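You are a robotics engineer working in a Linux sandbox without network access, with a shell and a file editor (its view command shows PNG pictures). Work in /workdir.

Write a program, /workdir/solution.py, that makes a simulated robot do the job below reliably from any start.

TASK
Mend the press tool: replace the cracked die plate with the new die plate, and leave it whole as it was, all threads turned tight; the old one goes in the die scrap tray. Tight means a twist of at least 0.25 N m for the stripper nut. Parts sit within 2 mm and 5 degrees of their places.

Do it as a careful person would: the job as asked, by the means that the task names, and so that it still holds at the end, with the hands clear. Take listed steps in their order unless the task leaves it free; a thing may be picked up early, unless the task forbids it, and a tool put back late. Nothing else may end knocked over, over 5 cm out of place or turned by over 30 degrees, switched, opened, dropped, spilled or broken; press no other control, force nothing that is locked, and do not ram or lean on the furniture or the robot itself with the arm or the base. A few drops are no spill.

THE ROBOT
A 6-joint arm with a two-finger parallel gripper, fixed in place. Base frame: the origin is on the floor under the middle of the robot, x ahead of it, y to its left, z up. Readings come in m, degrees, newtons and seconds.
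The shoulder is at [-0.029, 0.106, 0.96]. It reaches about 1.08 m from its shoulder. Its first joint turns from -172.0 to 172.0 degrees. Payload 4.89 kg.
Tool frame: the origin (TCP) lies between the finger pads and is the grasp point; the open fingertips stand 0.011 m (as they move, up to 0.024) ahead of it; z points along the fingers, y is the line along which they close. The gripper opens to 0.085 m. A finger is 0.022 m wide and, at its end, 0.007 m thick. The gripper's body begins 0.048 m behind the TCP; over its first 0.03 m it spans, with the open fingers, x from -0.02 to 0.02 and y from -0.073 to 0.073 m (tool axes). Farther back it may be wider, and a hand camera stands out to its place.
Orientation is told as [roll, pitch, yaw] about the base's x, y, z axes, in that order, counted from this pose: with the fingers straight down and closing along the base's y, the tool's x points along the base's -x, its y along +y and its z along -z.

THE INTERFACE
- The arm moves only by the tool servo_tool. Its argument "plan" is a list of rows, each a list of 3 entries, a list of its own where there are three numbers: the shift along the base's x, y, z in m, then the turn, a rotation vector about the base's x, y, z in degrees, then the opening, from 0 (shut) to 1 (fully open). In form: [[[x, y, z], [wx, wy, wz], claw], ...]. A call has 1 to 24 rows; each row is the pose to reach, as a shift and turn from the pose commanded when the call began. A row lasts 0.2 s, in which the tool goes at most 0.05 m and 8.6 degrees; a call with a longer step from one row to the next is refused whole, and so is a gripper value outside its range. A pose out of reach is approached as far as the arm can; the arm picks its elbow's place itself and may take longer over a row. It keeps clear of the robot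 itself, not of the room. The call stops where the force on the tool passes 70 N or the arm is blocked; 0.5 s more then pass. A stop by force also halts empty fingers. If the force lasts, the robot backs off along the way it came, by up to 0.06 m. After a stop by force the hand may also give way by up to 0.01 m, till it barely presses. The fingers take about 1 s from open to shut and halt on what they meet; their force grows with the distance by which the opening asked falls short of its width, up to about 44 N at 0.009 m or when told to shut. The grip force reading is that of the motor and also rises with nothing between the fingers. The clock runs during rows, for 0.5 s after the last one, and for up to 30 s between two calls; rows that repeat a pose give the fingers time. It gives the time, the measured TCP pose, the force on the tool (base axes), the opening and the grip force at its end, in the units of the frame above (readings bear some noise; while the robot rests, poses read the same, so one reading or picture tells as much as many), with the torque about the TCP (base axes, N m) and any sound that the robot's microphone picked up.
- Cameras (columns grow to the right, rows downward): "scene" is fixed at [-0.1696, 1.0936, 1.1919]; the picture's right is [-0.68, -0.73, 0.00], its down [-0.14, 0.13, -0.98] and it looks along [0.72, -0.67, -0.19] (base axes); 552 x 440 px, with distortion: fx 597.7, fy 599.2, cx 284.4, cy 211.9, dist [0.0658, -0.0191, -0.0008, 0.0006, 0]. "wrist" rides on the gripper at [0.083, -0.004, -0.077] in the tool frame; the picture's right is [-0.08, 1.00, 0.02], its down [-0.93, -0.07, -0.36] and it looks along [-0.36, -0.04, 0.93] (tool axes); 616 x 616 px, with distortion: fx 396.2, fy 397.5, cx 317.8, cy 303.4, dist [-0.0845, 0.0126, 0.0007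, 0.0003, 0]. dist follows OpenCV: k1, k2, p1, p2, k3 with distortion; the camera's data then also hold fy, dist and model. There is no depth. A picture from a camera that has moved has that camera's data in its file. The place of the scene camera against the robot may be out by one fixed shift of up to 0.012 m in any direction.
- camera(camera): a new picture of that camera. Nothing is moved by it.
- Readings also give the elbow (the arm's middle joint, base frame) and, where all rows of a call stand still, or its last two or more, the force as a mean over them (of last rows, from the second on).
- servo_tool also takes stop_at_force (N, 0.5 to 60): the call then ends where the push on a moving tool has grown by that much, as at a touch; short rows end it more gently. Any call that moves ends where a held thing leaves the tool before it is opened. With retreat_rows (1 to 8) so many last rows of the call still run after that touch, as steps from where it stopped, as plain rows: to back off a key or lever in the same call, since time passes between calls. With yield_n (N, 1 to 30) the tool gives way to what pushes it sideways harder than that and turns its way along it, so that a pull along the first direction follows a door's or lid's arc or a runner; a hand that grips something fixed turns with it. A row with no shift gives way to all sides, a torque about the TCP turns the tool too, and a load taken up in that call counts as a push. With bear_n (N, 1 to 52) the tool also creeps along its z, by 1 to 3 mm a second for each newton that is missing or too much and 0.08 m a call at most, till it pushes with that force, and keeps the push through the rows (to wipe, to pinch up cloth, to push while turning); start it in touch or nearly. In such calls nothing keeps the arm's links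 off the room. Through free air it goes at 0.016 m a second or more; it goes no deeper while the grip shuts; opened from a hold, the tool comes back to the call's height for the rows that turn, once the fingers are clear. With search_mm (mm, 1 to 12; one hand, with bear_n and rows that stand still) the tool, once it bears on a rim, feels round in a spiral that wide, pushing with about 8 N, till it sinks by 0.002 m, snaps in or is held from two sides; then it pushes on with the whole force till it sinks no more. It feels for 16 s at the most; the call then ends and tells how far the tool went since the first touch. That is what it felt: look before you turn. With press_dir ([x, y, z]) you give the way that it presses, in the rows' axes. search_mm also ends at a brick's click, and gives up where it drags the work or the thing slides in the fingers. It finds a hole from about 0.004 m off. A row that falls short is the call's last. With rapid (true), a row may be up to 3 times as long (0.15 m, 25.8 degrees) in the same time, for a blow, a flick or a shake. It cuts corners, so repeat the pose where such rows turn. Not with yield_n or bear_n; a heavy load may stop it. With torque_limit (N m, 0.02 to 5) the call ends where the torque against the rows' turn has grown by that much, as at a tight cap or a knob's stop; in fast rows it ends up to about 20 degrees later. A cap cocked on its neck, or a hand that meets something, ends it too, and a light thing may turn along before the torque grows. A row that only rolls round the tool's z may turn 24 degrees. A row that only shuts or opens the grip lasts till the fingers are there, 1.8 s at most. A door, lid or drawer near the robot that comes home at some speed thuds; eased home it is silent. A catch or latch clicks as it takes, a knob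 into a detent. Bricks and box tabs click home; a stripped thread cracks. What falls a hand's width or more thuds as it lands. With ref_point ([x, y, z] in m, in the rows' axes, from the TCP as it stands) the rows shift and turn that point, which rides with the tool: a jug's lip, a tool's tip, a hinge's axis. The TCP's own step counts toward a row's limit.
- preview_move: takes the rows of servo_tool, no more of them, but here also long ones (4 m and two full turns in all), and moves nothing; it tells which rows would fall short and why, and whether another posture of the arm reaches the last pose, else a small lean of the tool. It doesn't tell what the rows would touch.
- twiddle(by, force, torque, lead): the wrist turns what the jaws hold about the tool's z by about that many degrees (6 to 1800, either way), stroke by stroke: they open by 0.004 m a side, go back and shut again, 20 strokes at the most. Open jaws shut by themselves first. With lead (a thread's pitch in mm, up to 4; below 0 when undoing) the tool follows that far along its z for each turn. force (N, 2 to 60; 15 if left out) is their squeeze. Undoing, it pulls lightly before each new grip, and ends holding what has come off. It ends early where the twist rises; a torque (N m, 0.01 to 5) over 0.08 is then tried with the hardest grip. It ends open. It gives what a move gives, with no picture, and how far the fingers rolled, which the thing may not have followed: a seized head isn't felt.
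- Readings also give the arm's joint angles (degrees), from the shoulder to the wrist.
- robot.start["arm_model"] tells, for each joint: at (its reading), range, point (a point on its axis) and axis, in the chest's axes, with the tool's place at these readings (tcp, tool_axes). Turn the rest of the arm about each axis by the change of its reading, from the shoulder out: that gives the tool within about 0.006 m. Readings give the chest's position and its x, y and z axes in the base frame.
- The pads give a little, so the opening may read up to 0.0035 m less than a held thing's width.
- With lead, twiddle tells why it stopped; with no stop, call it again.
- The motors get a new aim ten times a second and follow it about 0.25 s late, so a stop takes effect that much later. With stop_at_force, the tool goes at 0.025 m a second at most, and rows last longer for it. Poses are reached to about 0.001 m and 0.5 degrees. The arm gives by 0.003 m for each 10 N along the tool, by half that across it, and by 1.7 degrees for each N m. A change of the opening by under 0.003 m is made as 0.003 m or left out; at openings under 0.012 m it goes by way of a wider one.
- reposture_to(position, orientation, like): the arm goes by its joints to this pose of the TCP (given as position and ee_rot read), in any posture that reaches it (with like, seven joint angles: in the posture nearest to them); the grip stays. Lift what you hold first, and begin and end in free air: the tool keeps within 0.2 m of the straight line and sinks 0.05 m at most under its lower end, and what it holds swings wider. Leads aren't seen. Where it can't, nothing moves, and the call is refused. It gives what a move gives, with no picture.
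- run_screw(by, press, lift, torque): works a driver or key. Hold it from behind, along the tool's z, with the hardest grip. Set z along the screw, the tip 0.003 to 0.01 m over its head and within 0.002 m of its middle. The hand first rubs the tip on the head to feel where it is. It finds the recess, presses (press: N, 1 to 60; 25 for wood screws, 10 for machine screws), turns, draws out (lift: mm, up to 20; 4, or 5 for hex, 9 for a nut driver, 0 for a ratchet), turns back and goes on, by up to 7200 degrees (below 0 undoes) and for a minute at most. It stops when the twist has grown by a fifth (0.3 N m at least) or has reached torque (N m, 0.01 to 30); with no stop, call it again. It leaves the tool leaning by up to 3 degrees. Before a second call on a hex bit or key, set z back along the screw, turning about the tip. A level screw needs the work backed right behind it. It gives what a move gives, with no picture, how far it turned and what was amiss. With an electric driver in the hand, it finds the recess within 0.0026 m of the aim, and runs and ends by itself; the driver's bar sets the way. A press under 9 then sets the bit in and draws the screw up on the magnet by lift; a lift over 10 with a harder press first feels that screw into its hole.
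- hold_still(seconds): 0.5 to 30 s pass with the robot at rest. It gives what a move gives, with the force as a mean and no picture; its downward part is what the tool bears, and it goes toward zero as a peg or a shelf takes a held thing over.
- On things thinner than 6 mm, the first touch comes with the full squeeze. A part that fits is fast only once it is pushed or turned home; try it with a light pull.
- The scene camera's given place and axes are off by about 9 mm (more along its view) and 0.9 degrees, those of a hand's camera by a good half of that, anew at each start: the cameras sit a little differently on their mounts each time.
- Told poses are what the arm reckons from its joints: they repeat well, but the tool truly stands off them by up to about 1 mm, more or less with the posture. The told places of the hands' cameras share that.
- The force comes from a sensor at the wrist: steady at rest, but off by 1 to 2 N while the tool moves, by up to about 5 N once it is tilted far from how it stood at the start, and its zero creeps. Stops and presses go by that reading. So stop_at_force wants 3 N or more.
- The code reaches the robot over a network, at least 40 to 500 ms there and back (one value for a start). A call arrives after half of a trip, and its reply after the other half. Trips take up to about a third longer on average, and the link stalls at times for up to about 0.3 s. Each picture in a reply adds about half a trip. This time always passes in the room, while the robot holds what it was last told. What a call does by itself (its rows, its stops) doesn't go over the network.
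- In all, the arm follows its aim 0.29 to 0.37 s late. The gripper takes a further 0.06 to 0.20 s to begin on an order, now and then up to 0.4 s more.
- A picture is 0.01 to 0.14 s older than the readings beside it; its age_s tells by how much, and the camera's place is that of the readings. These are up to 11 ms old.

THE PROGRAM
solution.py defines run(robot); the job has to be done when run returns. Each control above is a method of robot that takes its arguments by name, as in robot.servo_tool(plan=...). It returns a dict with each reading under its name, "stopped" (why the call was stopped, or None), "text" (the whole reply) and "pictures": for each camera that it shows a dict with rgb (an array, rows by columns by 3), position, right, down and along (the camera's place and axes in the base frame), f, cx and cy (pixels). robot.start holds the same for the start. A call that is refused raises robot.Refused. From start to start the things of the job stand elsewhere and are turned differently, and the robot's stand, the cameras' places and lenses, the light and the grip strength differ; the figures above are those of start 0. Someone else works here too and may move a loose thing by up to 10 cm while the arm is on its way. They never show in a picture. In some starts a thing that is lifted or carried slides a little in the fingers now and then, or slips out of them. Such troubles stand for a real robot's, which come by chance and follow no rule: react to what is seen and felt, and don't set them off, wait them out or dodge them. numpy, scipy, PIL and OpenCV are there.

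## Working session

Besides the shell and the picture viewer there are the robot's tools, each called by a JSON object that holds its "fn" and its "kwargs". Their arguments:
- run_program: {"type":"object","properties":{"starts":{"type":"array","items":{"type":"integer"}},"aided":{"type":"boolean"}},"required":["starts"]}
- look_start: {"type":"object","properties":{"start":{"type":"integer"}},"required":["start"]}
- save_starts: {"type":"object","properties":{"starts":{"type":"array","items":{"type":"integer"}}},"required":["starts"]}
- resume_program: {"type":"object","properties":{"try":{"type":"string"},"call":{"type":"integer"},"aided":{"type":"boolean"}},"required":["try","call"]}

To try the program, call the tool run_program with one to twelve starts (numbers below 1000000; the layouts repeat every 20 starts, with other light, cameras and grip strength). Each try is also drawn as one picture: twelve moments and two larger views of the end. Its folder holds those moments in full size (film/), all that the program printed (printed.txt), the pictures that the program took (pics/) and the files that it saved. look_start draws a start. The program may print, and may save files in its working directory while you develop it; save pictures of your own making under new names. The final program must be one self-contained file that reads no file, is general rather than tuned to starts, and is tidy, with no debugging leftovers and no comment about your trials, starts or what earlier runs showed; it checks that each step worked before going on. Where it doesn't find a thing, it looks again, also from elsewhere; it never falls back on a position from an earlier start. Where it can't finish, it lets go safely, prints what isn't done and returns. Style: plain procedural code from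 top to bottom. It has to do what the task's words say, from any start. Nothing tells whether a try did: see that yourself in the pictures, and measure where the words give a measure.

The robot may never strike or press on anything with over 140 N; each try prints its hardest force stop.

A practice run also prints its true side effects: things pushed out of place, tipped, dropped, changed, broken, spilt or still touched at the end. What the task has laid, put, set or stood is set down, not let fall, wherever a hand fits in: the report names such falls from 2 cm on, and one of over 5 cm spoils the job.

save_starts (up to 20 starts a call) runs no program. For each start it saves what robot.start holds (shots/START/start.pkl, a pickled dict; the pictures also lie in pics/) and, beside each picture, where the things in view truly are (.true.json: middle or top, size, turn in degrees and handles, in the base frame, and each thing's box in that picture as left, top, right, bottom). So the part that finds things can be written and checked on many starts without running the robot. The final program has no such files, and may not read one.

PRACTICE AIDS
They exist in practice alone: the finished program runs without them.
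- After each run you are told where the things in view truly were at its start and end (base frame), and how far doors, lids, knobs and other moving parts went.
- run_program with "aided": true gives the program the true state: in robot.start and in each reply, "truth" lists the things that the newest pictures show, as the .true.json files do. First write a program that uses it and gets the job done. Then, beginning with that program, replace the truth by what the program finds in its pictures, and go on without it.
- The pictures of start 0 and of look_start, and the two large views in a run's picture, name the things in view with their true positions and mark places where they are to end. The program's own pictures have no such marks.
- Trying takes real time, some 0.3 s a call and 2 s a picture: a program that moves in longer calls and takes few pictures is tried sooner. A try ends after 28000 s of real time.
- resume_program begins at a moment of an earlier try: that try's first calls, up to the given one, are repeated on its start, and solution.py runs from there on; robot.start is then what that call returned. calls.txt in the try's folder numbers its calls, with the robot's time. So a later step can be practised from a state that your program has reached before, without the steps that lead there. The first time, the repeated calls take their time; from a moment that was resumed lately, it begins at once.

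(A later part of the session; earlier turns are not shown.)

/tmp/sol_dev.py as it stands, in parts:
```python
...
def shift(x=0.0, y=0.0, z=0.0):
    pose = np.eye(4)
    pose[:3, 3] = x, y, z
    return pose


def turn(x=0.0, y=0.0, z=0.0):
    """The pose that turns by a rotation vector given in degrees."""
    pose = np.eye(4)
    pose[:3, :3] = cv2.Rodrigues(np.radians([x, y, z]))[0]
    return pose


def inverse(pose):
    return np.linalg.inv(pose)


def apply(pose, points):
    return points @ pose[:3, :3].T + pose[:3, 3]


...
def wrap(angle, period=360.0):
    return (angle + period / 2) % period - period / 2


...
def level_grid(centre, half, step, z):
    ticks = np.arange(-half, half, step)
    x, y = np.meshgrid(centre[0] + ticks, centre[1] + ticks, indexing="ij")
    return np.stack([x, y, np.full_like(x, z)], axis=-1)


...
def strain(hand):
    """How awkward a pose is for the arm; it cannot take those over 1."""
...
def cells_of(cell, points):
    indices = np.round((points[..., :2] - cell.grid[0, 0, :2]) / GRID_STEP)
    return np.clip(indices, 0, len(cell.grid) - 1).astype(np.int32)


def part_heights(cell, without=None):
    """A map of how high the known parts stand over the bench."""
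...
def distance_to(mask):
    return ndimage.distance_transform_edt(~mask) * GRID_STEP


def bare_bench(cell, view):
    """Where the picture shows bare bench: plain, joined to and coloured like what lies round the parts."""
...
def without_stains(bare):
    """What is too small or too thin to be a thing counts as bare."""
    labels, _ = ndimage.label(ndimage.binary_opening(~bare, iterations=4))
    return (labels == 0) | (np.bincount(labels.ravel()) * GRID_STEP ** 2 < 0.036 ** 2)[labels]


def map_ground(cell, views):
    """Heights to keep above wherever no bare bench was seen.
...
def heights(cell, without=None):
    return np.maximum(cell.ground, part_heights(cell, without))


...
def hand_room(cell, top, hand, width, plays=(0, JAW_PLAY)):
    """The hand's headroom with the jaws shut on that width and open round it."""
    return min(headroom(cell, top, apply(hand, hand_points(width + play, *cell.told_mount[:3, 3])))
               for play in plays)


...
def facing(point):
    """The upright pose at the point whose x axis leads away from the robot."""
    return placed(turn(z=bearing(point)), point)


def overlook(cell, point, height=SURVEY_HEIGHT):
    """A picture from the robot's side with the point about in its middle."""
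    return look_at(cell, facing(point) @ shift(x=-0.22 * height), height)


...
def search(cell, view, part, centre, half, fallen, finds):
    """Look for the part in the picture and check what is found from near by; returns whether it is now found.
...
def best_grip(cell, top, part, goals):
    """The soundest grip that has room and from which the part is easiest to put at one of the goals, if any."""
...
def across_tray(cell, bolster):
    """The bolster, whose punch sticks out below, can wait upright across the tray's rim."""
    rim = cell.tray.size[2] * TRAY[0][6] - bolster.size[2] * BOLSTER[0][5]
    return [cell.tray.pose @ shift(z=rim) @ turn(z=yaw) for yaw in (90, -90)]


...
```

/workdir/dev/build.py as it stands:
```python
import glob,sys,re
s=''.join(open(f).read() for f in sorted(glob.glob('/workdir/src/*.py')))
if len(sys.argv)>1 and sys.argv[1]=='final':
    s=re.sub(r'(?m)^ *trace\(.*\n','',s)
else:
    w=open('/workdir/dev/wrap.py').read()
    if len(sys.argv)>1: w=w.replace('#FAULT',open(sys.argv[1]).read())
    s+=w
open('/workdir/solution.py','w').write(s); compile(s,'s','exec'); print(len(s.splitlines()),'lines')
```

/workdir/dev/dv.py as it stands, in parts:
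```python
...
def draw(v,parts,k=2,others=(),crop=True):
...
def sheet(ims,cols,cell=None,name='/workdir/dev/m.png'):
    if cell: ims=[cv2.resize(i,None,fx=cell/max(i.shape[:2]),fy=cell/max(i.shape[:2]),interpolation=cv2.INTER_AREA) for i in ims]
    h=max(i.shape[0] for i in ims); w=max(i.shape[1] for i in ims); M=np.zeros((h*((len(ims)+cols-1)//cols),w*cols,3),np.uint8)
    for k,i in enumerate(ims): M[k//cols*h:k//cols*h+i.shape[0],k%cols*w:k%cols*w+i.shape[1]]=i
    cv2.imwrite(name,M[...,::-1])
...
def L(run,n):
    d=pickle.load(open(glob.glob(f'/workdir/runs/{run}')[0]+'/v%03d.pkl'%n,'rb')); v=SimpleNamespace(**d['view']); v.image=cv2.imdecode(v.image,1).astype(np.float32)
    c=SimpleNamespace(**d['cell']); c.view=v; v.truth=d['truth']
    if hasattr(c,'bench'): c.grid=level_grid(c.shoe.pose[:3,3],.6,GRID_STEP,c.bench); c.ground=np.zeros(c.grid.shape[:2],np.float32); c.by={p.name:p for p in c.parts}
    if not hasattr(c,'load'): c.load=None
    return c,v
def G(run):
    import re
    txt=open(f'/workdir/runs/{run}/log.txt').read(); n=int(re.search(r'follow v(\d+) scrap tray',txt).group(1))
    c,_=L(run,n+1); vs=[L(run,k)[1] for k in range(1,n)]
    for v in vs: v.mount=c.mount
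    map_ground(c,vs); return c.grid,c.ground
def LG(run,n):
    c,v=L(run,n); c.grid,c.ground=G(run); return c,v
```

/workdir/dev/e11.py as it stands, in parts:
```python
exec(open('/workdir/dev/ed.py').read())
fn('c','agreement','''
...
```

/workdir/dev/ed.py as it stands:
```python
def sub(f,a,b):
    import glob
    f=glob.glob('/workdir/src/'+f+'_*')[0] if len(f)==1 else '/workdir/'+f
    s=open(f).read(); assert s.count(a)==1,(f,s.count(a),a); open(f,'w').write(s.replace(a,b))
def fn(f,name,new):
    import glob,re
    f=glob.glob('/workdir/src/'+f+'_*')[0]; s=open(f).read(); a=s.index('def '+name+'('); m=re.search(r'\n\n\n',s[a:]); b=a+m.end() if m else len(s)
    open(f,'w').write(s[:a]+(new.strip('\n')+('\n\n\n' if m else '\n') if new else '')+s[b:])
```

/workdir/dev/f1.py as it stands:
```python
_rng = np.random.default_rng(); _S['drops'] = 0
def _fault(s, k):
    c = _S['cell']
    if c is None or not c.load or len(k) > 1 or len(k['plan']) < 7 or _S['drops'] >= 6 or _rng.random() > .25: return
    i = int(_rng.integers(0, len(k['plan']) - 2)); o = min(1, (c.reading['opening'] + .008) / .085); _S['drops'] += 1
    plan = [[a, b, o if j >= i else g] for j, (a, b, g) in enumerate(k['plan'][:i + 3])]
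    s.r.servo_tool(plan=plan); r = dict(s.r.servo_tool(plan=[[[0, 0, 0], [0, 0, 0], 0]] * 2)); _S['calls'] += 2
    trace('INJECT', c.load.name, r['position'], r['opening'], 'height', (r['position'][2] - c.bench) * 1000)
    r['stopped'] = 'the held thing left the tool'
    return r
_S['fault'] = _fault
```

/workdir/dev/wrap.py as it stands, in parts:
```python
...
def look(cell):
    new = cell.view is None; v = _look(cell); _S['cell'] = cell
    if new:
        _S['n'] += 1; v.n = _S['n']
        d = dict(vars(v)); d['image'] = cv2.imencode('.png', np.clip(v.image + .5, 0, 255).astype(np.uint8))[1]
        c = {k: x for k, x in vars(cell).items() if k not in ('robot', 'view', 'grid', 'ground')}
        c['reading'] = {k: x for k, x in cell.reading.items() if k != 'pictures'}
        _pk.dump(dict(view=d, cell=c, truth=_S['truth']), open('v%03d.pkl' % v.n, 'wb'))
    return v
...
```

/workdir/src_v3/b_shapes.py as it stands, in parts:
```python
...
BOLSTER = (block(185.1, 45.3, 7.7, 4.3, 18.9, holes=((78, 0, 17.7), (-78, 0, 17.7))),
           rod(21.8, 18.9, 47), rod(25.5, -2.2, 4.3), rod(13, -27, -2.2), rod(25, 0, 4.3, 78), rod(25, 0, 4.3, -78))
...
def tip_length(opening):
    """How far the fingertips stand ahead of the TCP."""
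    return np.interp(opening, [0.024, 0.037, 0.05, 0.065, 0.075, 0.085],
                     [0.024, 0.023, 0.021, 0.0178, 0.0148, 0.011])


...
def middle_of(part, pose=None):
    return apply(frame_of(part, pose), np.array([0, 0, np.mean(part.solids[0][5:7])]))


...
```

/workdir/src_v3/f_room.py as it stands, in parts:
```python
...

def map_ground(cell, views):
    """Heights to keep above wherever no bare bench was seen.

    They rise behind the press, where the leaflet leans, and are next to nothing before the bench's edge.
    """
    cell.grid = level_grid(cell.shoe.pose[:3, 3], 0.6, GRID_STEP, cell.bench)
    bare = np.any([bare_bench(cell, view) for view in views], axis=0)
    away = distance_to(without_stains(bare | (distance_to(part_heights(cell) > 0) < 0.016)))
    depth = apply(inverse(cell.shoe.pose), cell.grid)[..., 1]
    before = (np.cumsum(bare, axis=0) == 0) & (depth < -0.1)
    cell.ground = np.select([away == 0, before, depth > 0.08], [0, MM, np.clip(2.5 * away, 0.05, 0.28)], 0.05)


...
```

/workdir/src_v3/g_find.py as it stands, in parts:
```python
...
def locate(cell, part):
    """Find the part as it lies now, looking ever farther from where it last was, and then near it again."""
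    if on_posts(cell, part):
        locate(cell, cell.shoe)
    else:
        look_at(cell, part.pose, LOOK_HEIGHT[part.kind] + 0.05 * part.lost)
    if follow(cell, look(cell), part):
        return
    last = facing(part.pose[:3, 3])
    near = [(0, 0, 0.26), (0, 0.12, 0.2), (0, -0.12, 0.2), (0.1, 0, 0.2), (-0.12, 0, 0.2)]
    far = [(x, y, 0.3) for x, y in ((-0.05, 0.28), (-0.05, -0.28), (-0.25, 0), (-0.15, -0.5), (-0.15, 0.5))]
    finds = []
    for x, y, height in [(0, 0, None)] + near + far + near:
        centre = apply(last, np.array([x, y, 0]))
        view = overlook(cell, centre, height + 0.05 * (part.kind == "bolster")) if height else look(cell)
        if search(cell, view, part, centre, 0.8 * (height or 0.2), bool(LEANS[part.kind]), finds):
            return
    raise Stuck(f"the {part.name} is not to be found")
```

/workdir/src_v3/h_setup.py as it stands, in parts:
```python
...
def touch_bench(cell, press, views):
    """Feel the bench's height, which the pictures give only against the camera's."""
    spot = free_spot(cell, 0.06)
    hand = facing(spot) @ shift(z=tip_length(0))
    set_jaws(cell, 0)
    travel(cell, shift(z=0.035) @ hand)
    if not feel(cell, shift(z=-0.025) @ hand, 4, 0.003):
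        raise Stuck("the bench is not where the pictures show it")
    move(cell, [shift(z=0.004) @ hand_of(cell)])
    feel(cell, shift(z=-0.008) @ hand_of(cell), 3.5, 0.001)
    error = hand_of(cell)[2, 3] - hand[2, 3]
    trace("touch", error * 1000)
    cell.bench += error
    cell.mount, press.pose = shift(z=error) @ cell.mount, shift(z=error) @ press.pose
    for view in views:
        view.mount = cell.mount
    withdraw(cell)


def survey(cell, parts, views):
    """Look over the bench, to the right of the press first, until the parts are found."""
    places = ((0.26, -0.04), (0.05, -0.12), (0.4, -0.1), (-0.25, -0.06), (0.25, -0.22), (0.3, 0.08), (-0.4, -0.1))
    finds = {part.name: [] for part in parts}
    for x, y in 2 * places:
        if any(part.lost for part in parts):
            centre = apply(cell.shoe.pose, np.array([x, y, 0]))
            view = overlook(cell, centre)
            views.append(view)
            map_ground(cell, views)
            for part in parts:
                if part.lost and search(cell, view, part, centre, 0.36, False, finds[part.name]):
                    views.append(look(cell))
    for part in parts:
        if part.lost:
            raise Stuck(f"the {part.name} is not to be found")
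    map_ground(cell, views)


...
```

```bash
cd /workdir && cat > dev/t30.py <<'E'
exec(open('/workdir/dev/dv.py').read())
c,v=LG('023_start116',23); c2,v2=L('023_start116',20)
b=c.by['punch bolster']
sheet([draw(v,[b],1,crop=False),draw(v2,[b],1,crop=False)],2)
top=heights(c,b)
spot=middle_of(b)+[0,0,b.size[2]*np.ptp(b.solids[0][5:7])/2]
print(spot, BOLSTER)
for lean in (0,20,40):
  for yaw in range(0,360,180 if lean else 30):
    h=facing(spot)@turn(y=-lean)@turn(z=yaw)@shift(z=tip_length(0)); print(lean,yaw,round(strain(h),2),round(hand_room(c,top,h,0)*1000))
print(c.ground[tuple(cells_of(c,spot))])
E
python dev/t30.py; cat src/b_shapes.py | sed -n 1,100p
```

```text
[0.91 0.01 0.79] ((0.0, 0.0, 0.09255, 0.02265, 0.0077, 0.0043, 0.0189, ((0.078, 0.0, 0.00885), (-0.078, 0.0, 0.00885))), (0.0, 0.0, 0.0109, 0.0109, 0.0109, 0.0189, 0.047, ()), (0.0, 0.0, 0.012750000000000001, 0.012750000000000001, 0.012750000000000001, -0.0022, 0.0043, ()), (0.0, 0.0, 0.006500000000000001, 0.006500000000000001, 0.006500000000000001, -0.027, -0.0022, ()), (0.078, 0.0, 0.0125, 0.0125, 0.0125, 0.0, 0.0043, ()), (-0.078, 0.0, 0.0125, 0.0125, 0.0125, 0.0, 0.0043, ()))
0 0 0.05 -72
0 30 0.24 -43
0 60 0.42 -24
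0 90 0.6 -49
0 120 0.78 -75
0 150 0.96 -67
0 180 1.04 -72
0 210 0.85 -59
0 240 0.67 -104
0 270 0.49 -49
0 300 0.31 -75
0 330 0.13 -67
20 0 0.06 -48
20 180 1.03 -48
40 0 0.05 -33
40 180 1.04 -33
0.05
# ---------------------------------------------------------------- shapes

def block(length, width, corner, bottom, top, x=0, y=0, holes=()):
    """An upright prism with rounded corners; holes are (x, y, diameter). All in mm."""
    sizes = tuple(MM * v for v in (x, y, length / 2, width / 2, corner, bottom, top))
    return sizes + (tuple((MM * hx, MM * hy, MM * d / 2) for hx, hy, d in holes),)


def rod(diameter, bottom, top, x=0, y=0, holes=()):
    return block(diameter, diameter, diameter / 2, bottom, top, x, y, holes)


def plate(width, thickness, bore):
    holes = ((0, 0, bore), (31, 0, 10.3), (-31, 0, 10.3), (17, 14, 7.5), (-17, -14, 7.5))
    return (block(96 - BEVEL, width - BEVEL, 2.7, 0, thickness, holes=holes),)


def moved(solids, x, z):
    return tuple((s[0] + x,) + s[1:5] + (s[5] + z, s[6] + z, tuple((hx + x, hy, r) for hx, hy, r in s[7]))
                 for s in solids)


# The parts at their nominal size in mm; the true scale is measured. The first solid is the main one.
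BEVEL = 0.7     # bevelled edges make a face look so much smaller than the part is
STUD_TOP, PILLAR_TOP = 63, 98
SHOE = (block(203, 91.2, 2, 0, 22),
        rod(25.8, 22, 75.7, 78), rod(15.9, 75.7, 95.8, 78), rod(12.1, 97.9, 98, 78),
        rod(25.8, 22, 75.7, -78), rod(15.9, 75.7, 95.8, -78), rod(12.1, 97.9, 98, -78),
        rod(8, 22, 62.5, 31), rod(8, 22, 62.5, -31), rod(6, 22, 50, 17, 14), rod(6, 22, 50, -17, -14))
DIE, GUIDE, STRIPPER = plate(54, 14, 15.5), plate(50, 8, 19), plate(46, 10, 16)
NUT = (rod(23.6, 7.2, 18, holes=((0, 0, 8.3),)), rod(16.5, 0, 7.2, holes=((0, 0, 8.3),)))
BOLSTER = (block(185.1, 45.3, 7.7, 4.3, 18.9, holes=((78, 0, 17.7), (-78, 0, 17.7))),
           rod(21.8, 18.9, 47), rod(25.5, -2.2, 4.3), rod(13, -27, -2.2), rod(25, 0, 4.3, 78), rod(25, 0, 4.3, -78))
TRAY = (block(181, 128, 9, 0, 35), block(175, 122, 6, 34.9, 35))

# How a part can rest on a level top, from right way up to upside down, and how it may lean, as (roll, pitch).
RESTS = {"plate": [(0, 0), (0, 90), (0, -90), (0, 180), (90, 0), (-90, 0)],
         "nut": [(0, 0), (0, 65), (0, -65), (0, 90), (0, -90), (0, 180)],
         "bolster": [(0, 0), (63, 0), (-63, 0), (90, 0), (-90, 0), (113, 0), (-113, 0)],
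         "shoe": [(0, 0)], "tray": [(0, 0)]}
LEANS = {"plate": [(roll + face, pitch) for face in (0, 180) for roll, pitch in
                   ((22, 0), (42, 0), (62, 0), (0, 18), (0, 36), (0, 54), (30, 22), (-30, 22))],
         "nut": [(0, 35), (0, 135)],
         "bolster": [(30, 0), (150, 0), (180, 0)] + list(product(range(-150, 181, 30), (18, 36))),
         "shoe": [], "tray": []}


@lru_cache(maxsize=None)
def contour(x, y, half_x, half_y, corner, spacing):
    """Points round a rounded rectangle, with their outward normals."""
    points, normals = [], []
    inner = np.array([half_x - corner, half_y - corner])
    centres = inner * [[1, 1], [-1, 1], [-1, -1], [1, -1], [1, 1]]
    steps = max(3, int(round(1.57 * corner / spacing)))
    for k in range(4):
        angles = (k + (np.arange(steps) + 0.5) / steps) * np.pi / 2
        arc = np.c_[np.cos(angles), np.sin(angles)]
        side = centres[k + 1] - centres[k]
        count = int(round(np.linalg.norm(side) / spacing / 1.5))
        outward = np.array([np.cos((k + 1) * np.pi / 2), np.sin((k + 1) * np.pi / 2)])
        along = np.outer((np.arange(count) + 0.5) / max(count, 1), side)
        points += [centres[k] + corner * arc, centres[k] + corner * outward + along]
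        normals += [arc, np.tile(outward, (count, 1))]
    return np.vstack(points) + [x, y], np.vstack(normals)


def side_distance(solid, points):
    """How far points lie outside a prism's side wall (negative inside)."""
    q = np.abs(points[..., :2] - solid[:2]) - (np.array(solid[2:4]) - solid[4])
    return np.linalg.norm(np.maximum(q, 0), axis=-1) + np.minimum(q.max(axis=-1), 0) - solid[4]


def hidden_by(solids, eye, points):
    """Which points the solids hide from the eye."""
    hidden = np.zeros(len(points), bool)
    rays = eye - points
    rays[np.abs(rays) < 1e-9] = 1e-9
    for solid in solids:
        x, y, half_x, half_y, _, bottom, top = solid[:7]
        if top - bottom < MM:
            continue
        a = ([x - half_x, y - half_y, bottom + 0.2 * MM] - points) / rays
        b = ([x + half_x, y + half_y, top - 0.2 * MM] - points) / rays
        enter = np.maximum(np.minimum(a, b).max(axis=1), 0)
        leave = np.minimum(np.maximum(a, b).min(axis=1), 1)
        hit = np.flatnonzero(enter < leave)
        steps = np.linspace(enter[hit], leave[hit], 7)[..., None]
        hidden[hit] |= (side_distance(solid, points[hit] + steps * rays[hit]) < -0.3 * MM).any(axis=0)
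    return hidden


def edges_of(solids, eye, spacing):
    """Points and directions of the edges and outlines that the eye sees of the solids."""
    points, tangents = [], []

    def add_ring(flat, normals, z):
        points.append(np.c_[flat, np.full(len(flat), z)])
        tangents.append(np.c_[-normals[:, 1], normals[:, 0], np.zeros(len(flat))])

    for solid in solids:
```

View /workdir/dev/m.png

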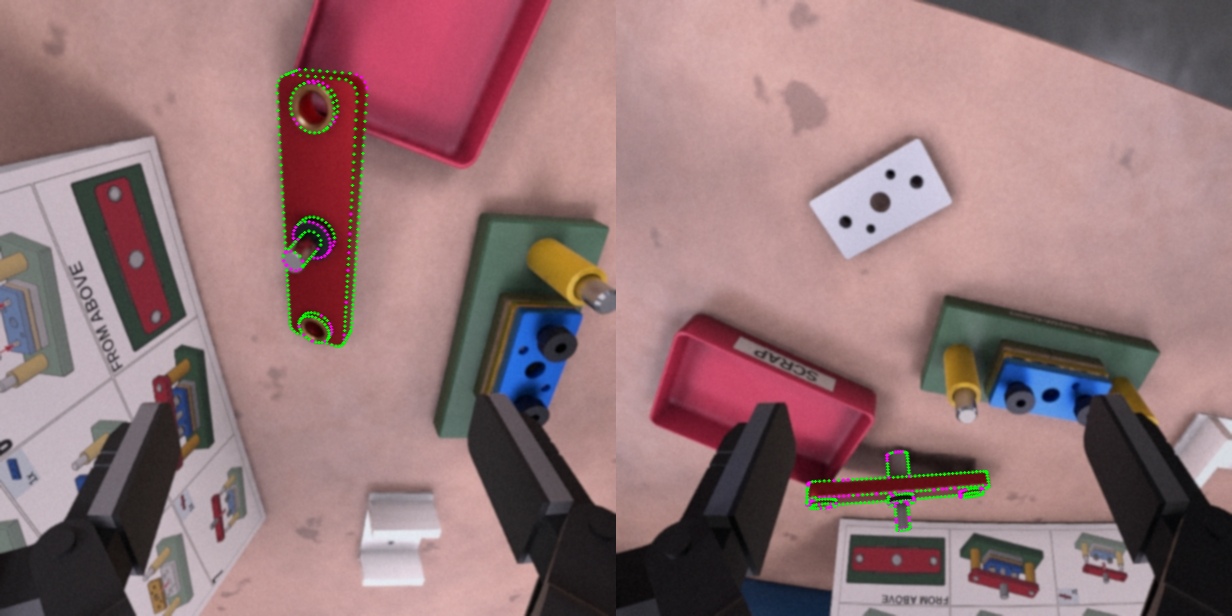

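```bash
cd /workdir && cat dev/ed.py && cat > dev/e12.py <<'E'
exec(open('/workdir/dev/ed.py').read())
fn('f','map_ground','''def map_ground(cell, views):
    """Add what the pictures show to the map of heights to keep above wherever no bare bench was ever seen.

    They rise behind the press, where the leaflet leans, and are next to nothing before the bench's edge.
    """
    cell.bare |= np.any([bare_bench(cell, view) for view in views], axis=0)
    cell.bare |= distance_to(part_heights(cell) > 0) < 0.016
    away = distance_to(without_stains(cell.bare))
    depth = apply(inverse(cell.shoe.pose), cell.grid)[..., 1]
    before = (np.cumsum(cell.bare, axis=0) == 0) & (depth < -0.1)
    cell.ground = np.select([away == 0, before, depth > 0.08], [0, MM, np.clip(2.5 * away, 0.05, 0.28)], 0.05)
''')
sub('h','''    map_ground(cell, views)
    touch_bench''','''    cell.grid = level_grid(press.pose[:3, 3], 0.6, GRID_STEP, cell.bench)
    cell.bare = np.zeros(cell.grid.shape[:2], bool)
    map_ground(cell, views)
    touch_bench''')
sub('h','''    cell.bench += error
''','''    cell.bench = cell.grid[..., 2] = cell.bench + error
''')
sub('h','''            views.append(view)
            map_ground(cell, views)
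''','''            views.append(view)
            map_ground(cell, [view])
''')
sub('g','''    finds = []
    for x, y, height''','''    finds, views = [], []
    for x, y, height''')
sub('g','''        view = overlook(cell, centre, height + 0.05 * (part.kind == "bolster")) if height else look(cell)
        if search(cell, view, part, centre, 0.8 * (height or 0.2), bool(LEANS[part.kind]), finds):
            return
''','''        views.append(overlook(cell, centre, height + 0.05 * (part.kind == "bolster")) if height else look(cell))
        if search(cell, views[-1], part, centre, 0.8 * (height or 0.2), bool(LEANS[part.kind]), finds):
            map_ground(cell, views + [look(cell)])
            return
''')
E
python dev/e12.py && python - <<'E'
s=open('/workdir/dev/dv.py').read()
s=s.replace("map_ground(c,vs); return c.grid,c.ground","c.bare=np.zeros(c.grid.shape[:2],bool); map_ground(c,vs); return c.grid,c.ground,c.bare").replace("c.grid,c.ground=G(run)","c.grid,c.ground,c.bare=G(run)")
open('/workdir/dev/dv.py','w').write(s)
s=open('/workdir/dev/wrap.py').read().replace("'grid', 'ground')","'grid', 'ground', 'bare')"); open('/workdir/dev/wrap.py','w').write(s)
E
cat > dev/t30.py <<'E'
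exec(open('/workdir/dev/dv.py').read())
c,v=LG('023_start116',23)
b=c.by['punch bolster']
def im(): 
    h=heights(c); return cv2.applyColorMap(np.clip(h*900+30*(h>0),0,255).astype(np.uint8),cv2.COLORMAP_TURBO)[::-1,::-1,::-1]
a=im()
t=time.time(); map_ground(c,[L('023_start116',k)[1] for k in (11,13,15,17,18,20)]); print(time.time()-t)
sheet([a,im()],2)
top=heights(c,b)
spot=middle_of(b)+[0,0,b.size[2]*np.ptp(b.solids[0][5:7])/2]
for lean in (0,20,40):
  for yaw in range(0,360,180 if lean else 30):
    h=facing(spot)@turn(y=-lean)@turn(z=yaw)@shift(z=tip_length(0)); print(lean,yaw,round(strain(h),2),round(hand_room(c,top,h,0)*1000),end='; ')
print(best_grip(c,top,b,across_tray(c,b)))
E
python dev/t30.py; grep -n "def level_grid" -A6 src/*.py
```

```text
def sub(f,a,b):
    import glob
    f=glob.glob('/workdir/src/'+f+'_*')[0] if len(f)==1 else '/workdir/'+f
    s=open(f).read(); assert s.count(a)==1,(f,s.count(a),a); open(f,'w').write(s.replace(a,b))
def fn(f,name,new):
    import glob,re
    f=glob.glob('/workdir/src/'+f+'_*')[0]; s=open(f).read(); a=s.index('def '+name+'('); m=re.search(r'\n\n\n',s[a:]); b=a+m.end() if m else len(s)
    open(f,'w').write(s[:a]+(new.strip('\n')+('\n\n\n' if m else '\n') if new else '')+s[b:])
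1.3252713680267334
0 0 0.05 43; 0 30 0.24 43; 0 60 0.42 43; 0 90 0.6 43; 0 120 0.78 43; 0 150 0.96 43; 0 180 1.04 43; 0 210 0.85 43; 0 240 0.67 43; 0 270 0.49 43; 0 300 0.31 43; 0 330 0.13 43; 20 0 0.06 40; 20 180 1.03 40; 40 0 0.05 36; 40 180 1.04 36; namespace(cost=np.float64(51.89078196943388), hand=array([[ 0.15, -0.99,  0.  ,  0.91],
       [ 0.99,  0.15,  0.  ,  0.01],
       [ 0.  , -0.  ,  1.  ,  0.79],
       [ 0.  ,  0.  ,  0.  ,  1.  ]]), hold=array([[-0.98,  0.1 , -0.2 ,  0.  ],
       [ 0.  ,  0.89,  0.45, -0.01],
       [ 0.22,  0.44, -0.87,  0.  ],
       [ 0.  ,  0.  ,  0.  ,  1.  ]]), width=np.float64(0.04713564511474984), rough=True)
src/d_search.py:27:def level_grid(centre, half, step, z):
src/d_search.py-28-    ticks = np.arange(-half, half, step)
src/d_search.py-29-    x, y = np.meshgrid(centre[0] + ticks, centre[1] + ticks, indexing="ij")
src/d_search.py-30-    return np.stack([x, y, np.full_like(x, z)], axis=-1)
src/d_search.py-31-
src/d_search.py-32-
src/d_search.py-33-def top_view(view, grid):
```

View /workdir/dev/m.png

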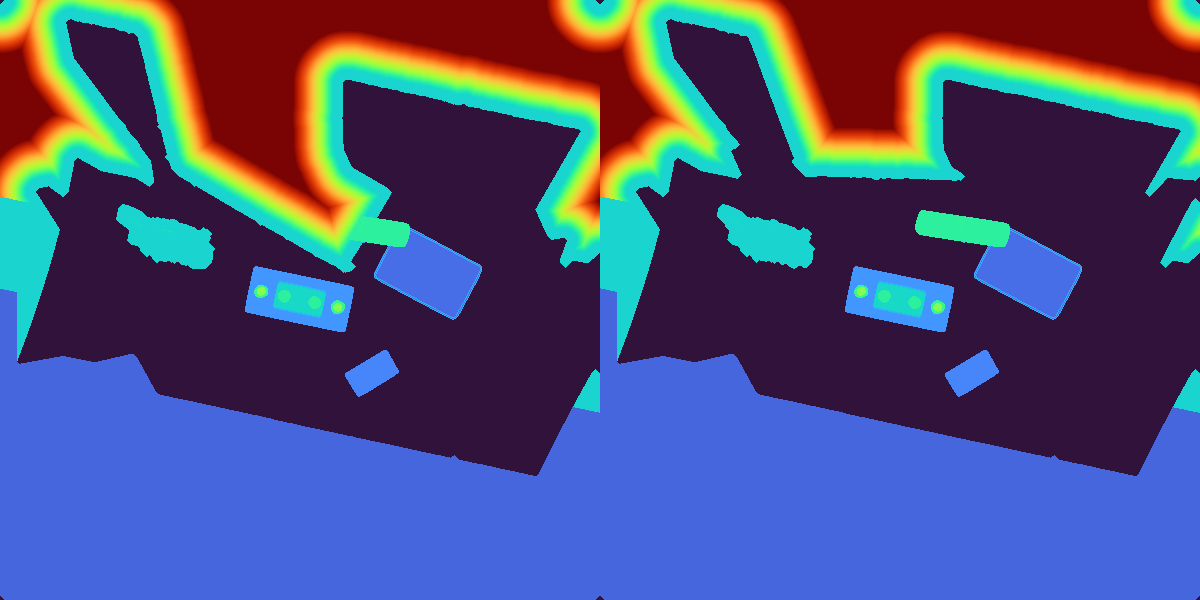

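```bash
cd /workdir && python dev/build.py dev/f1.py
```

```text
1684 lines
```

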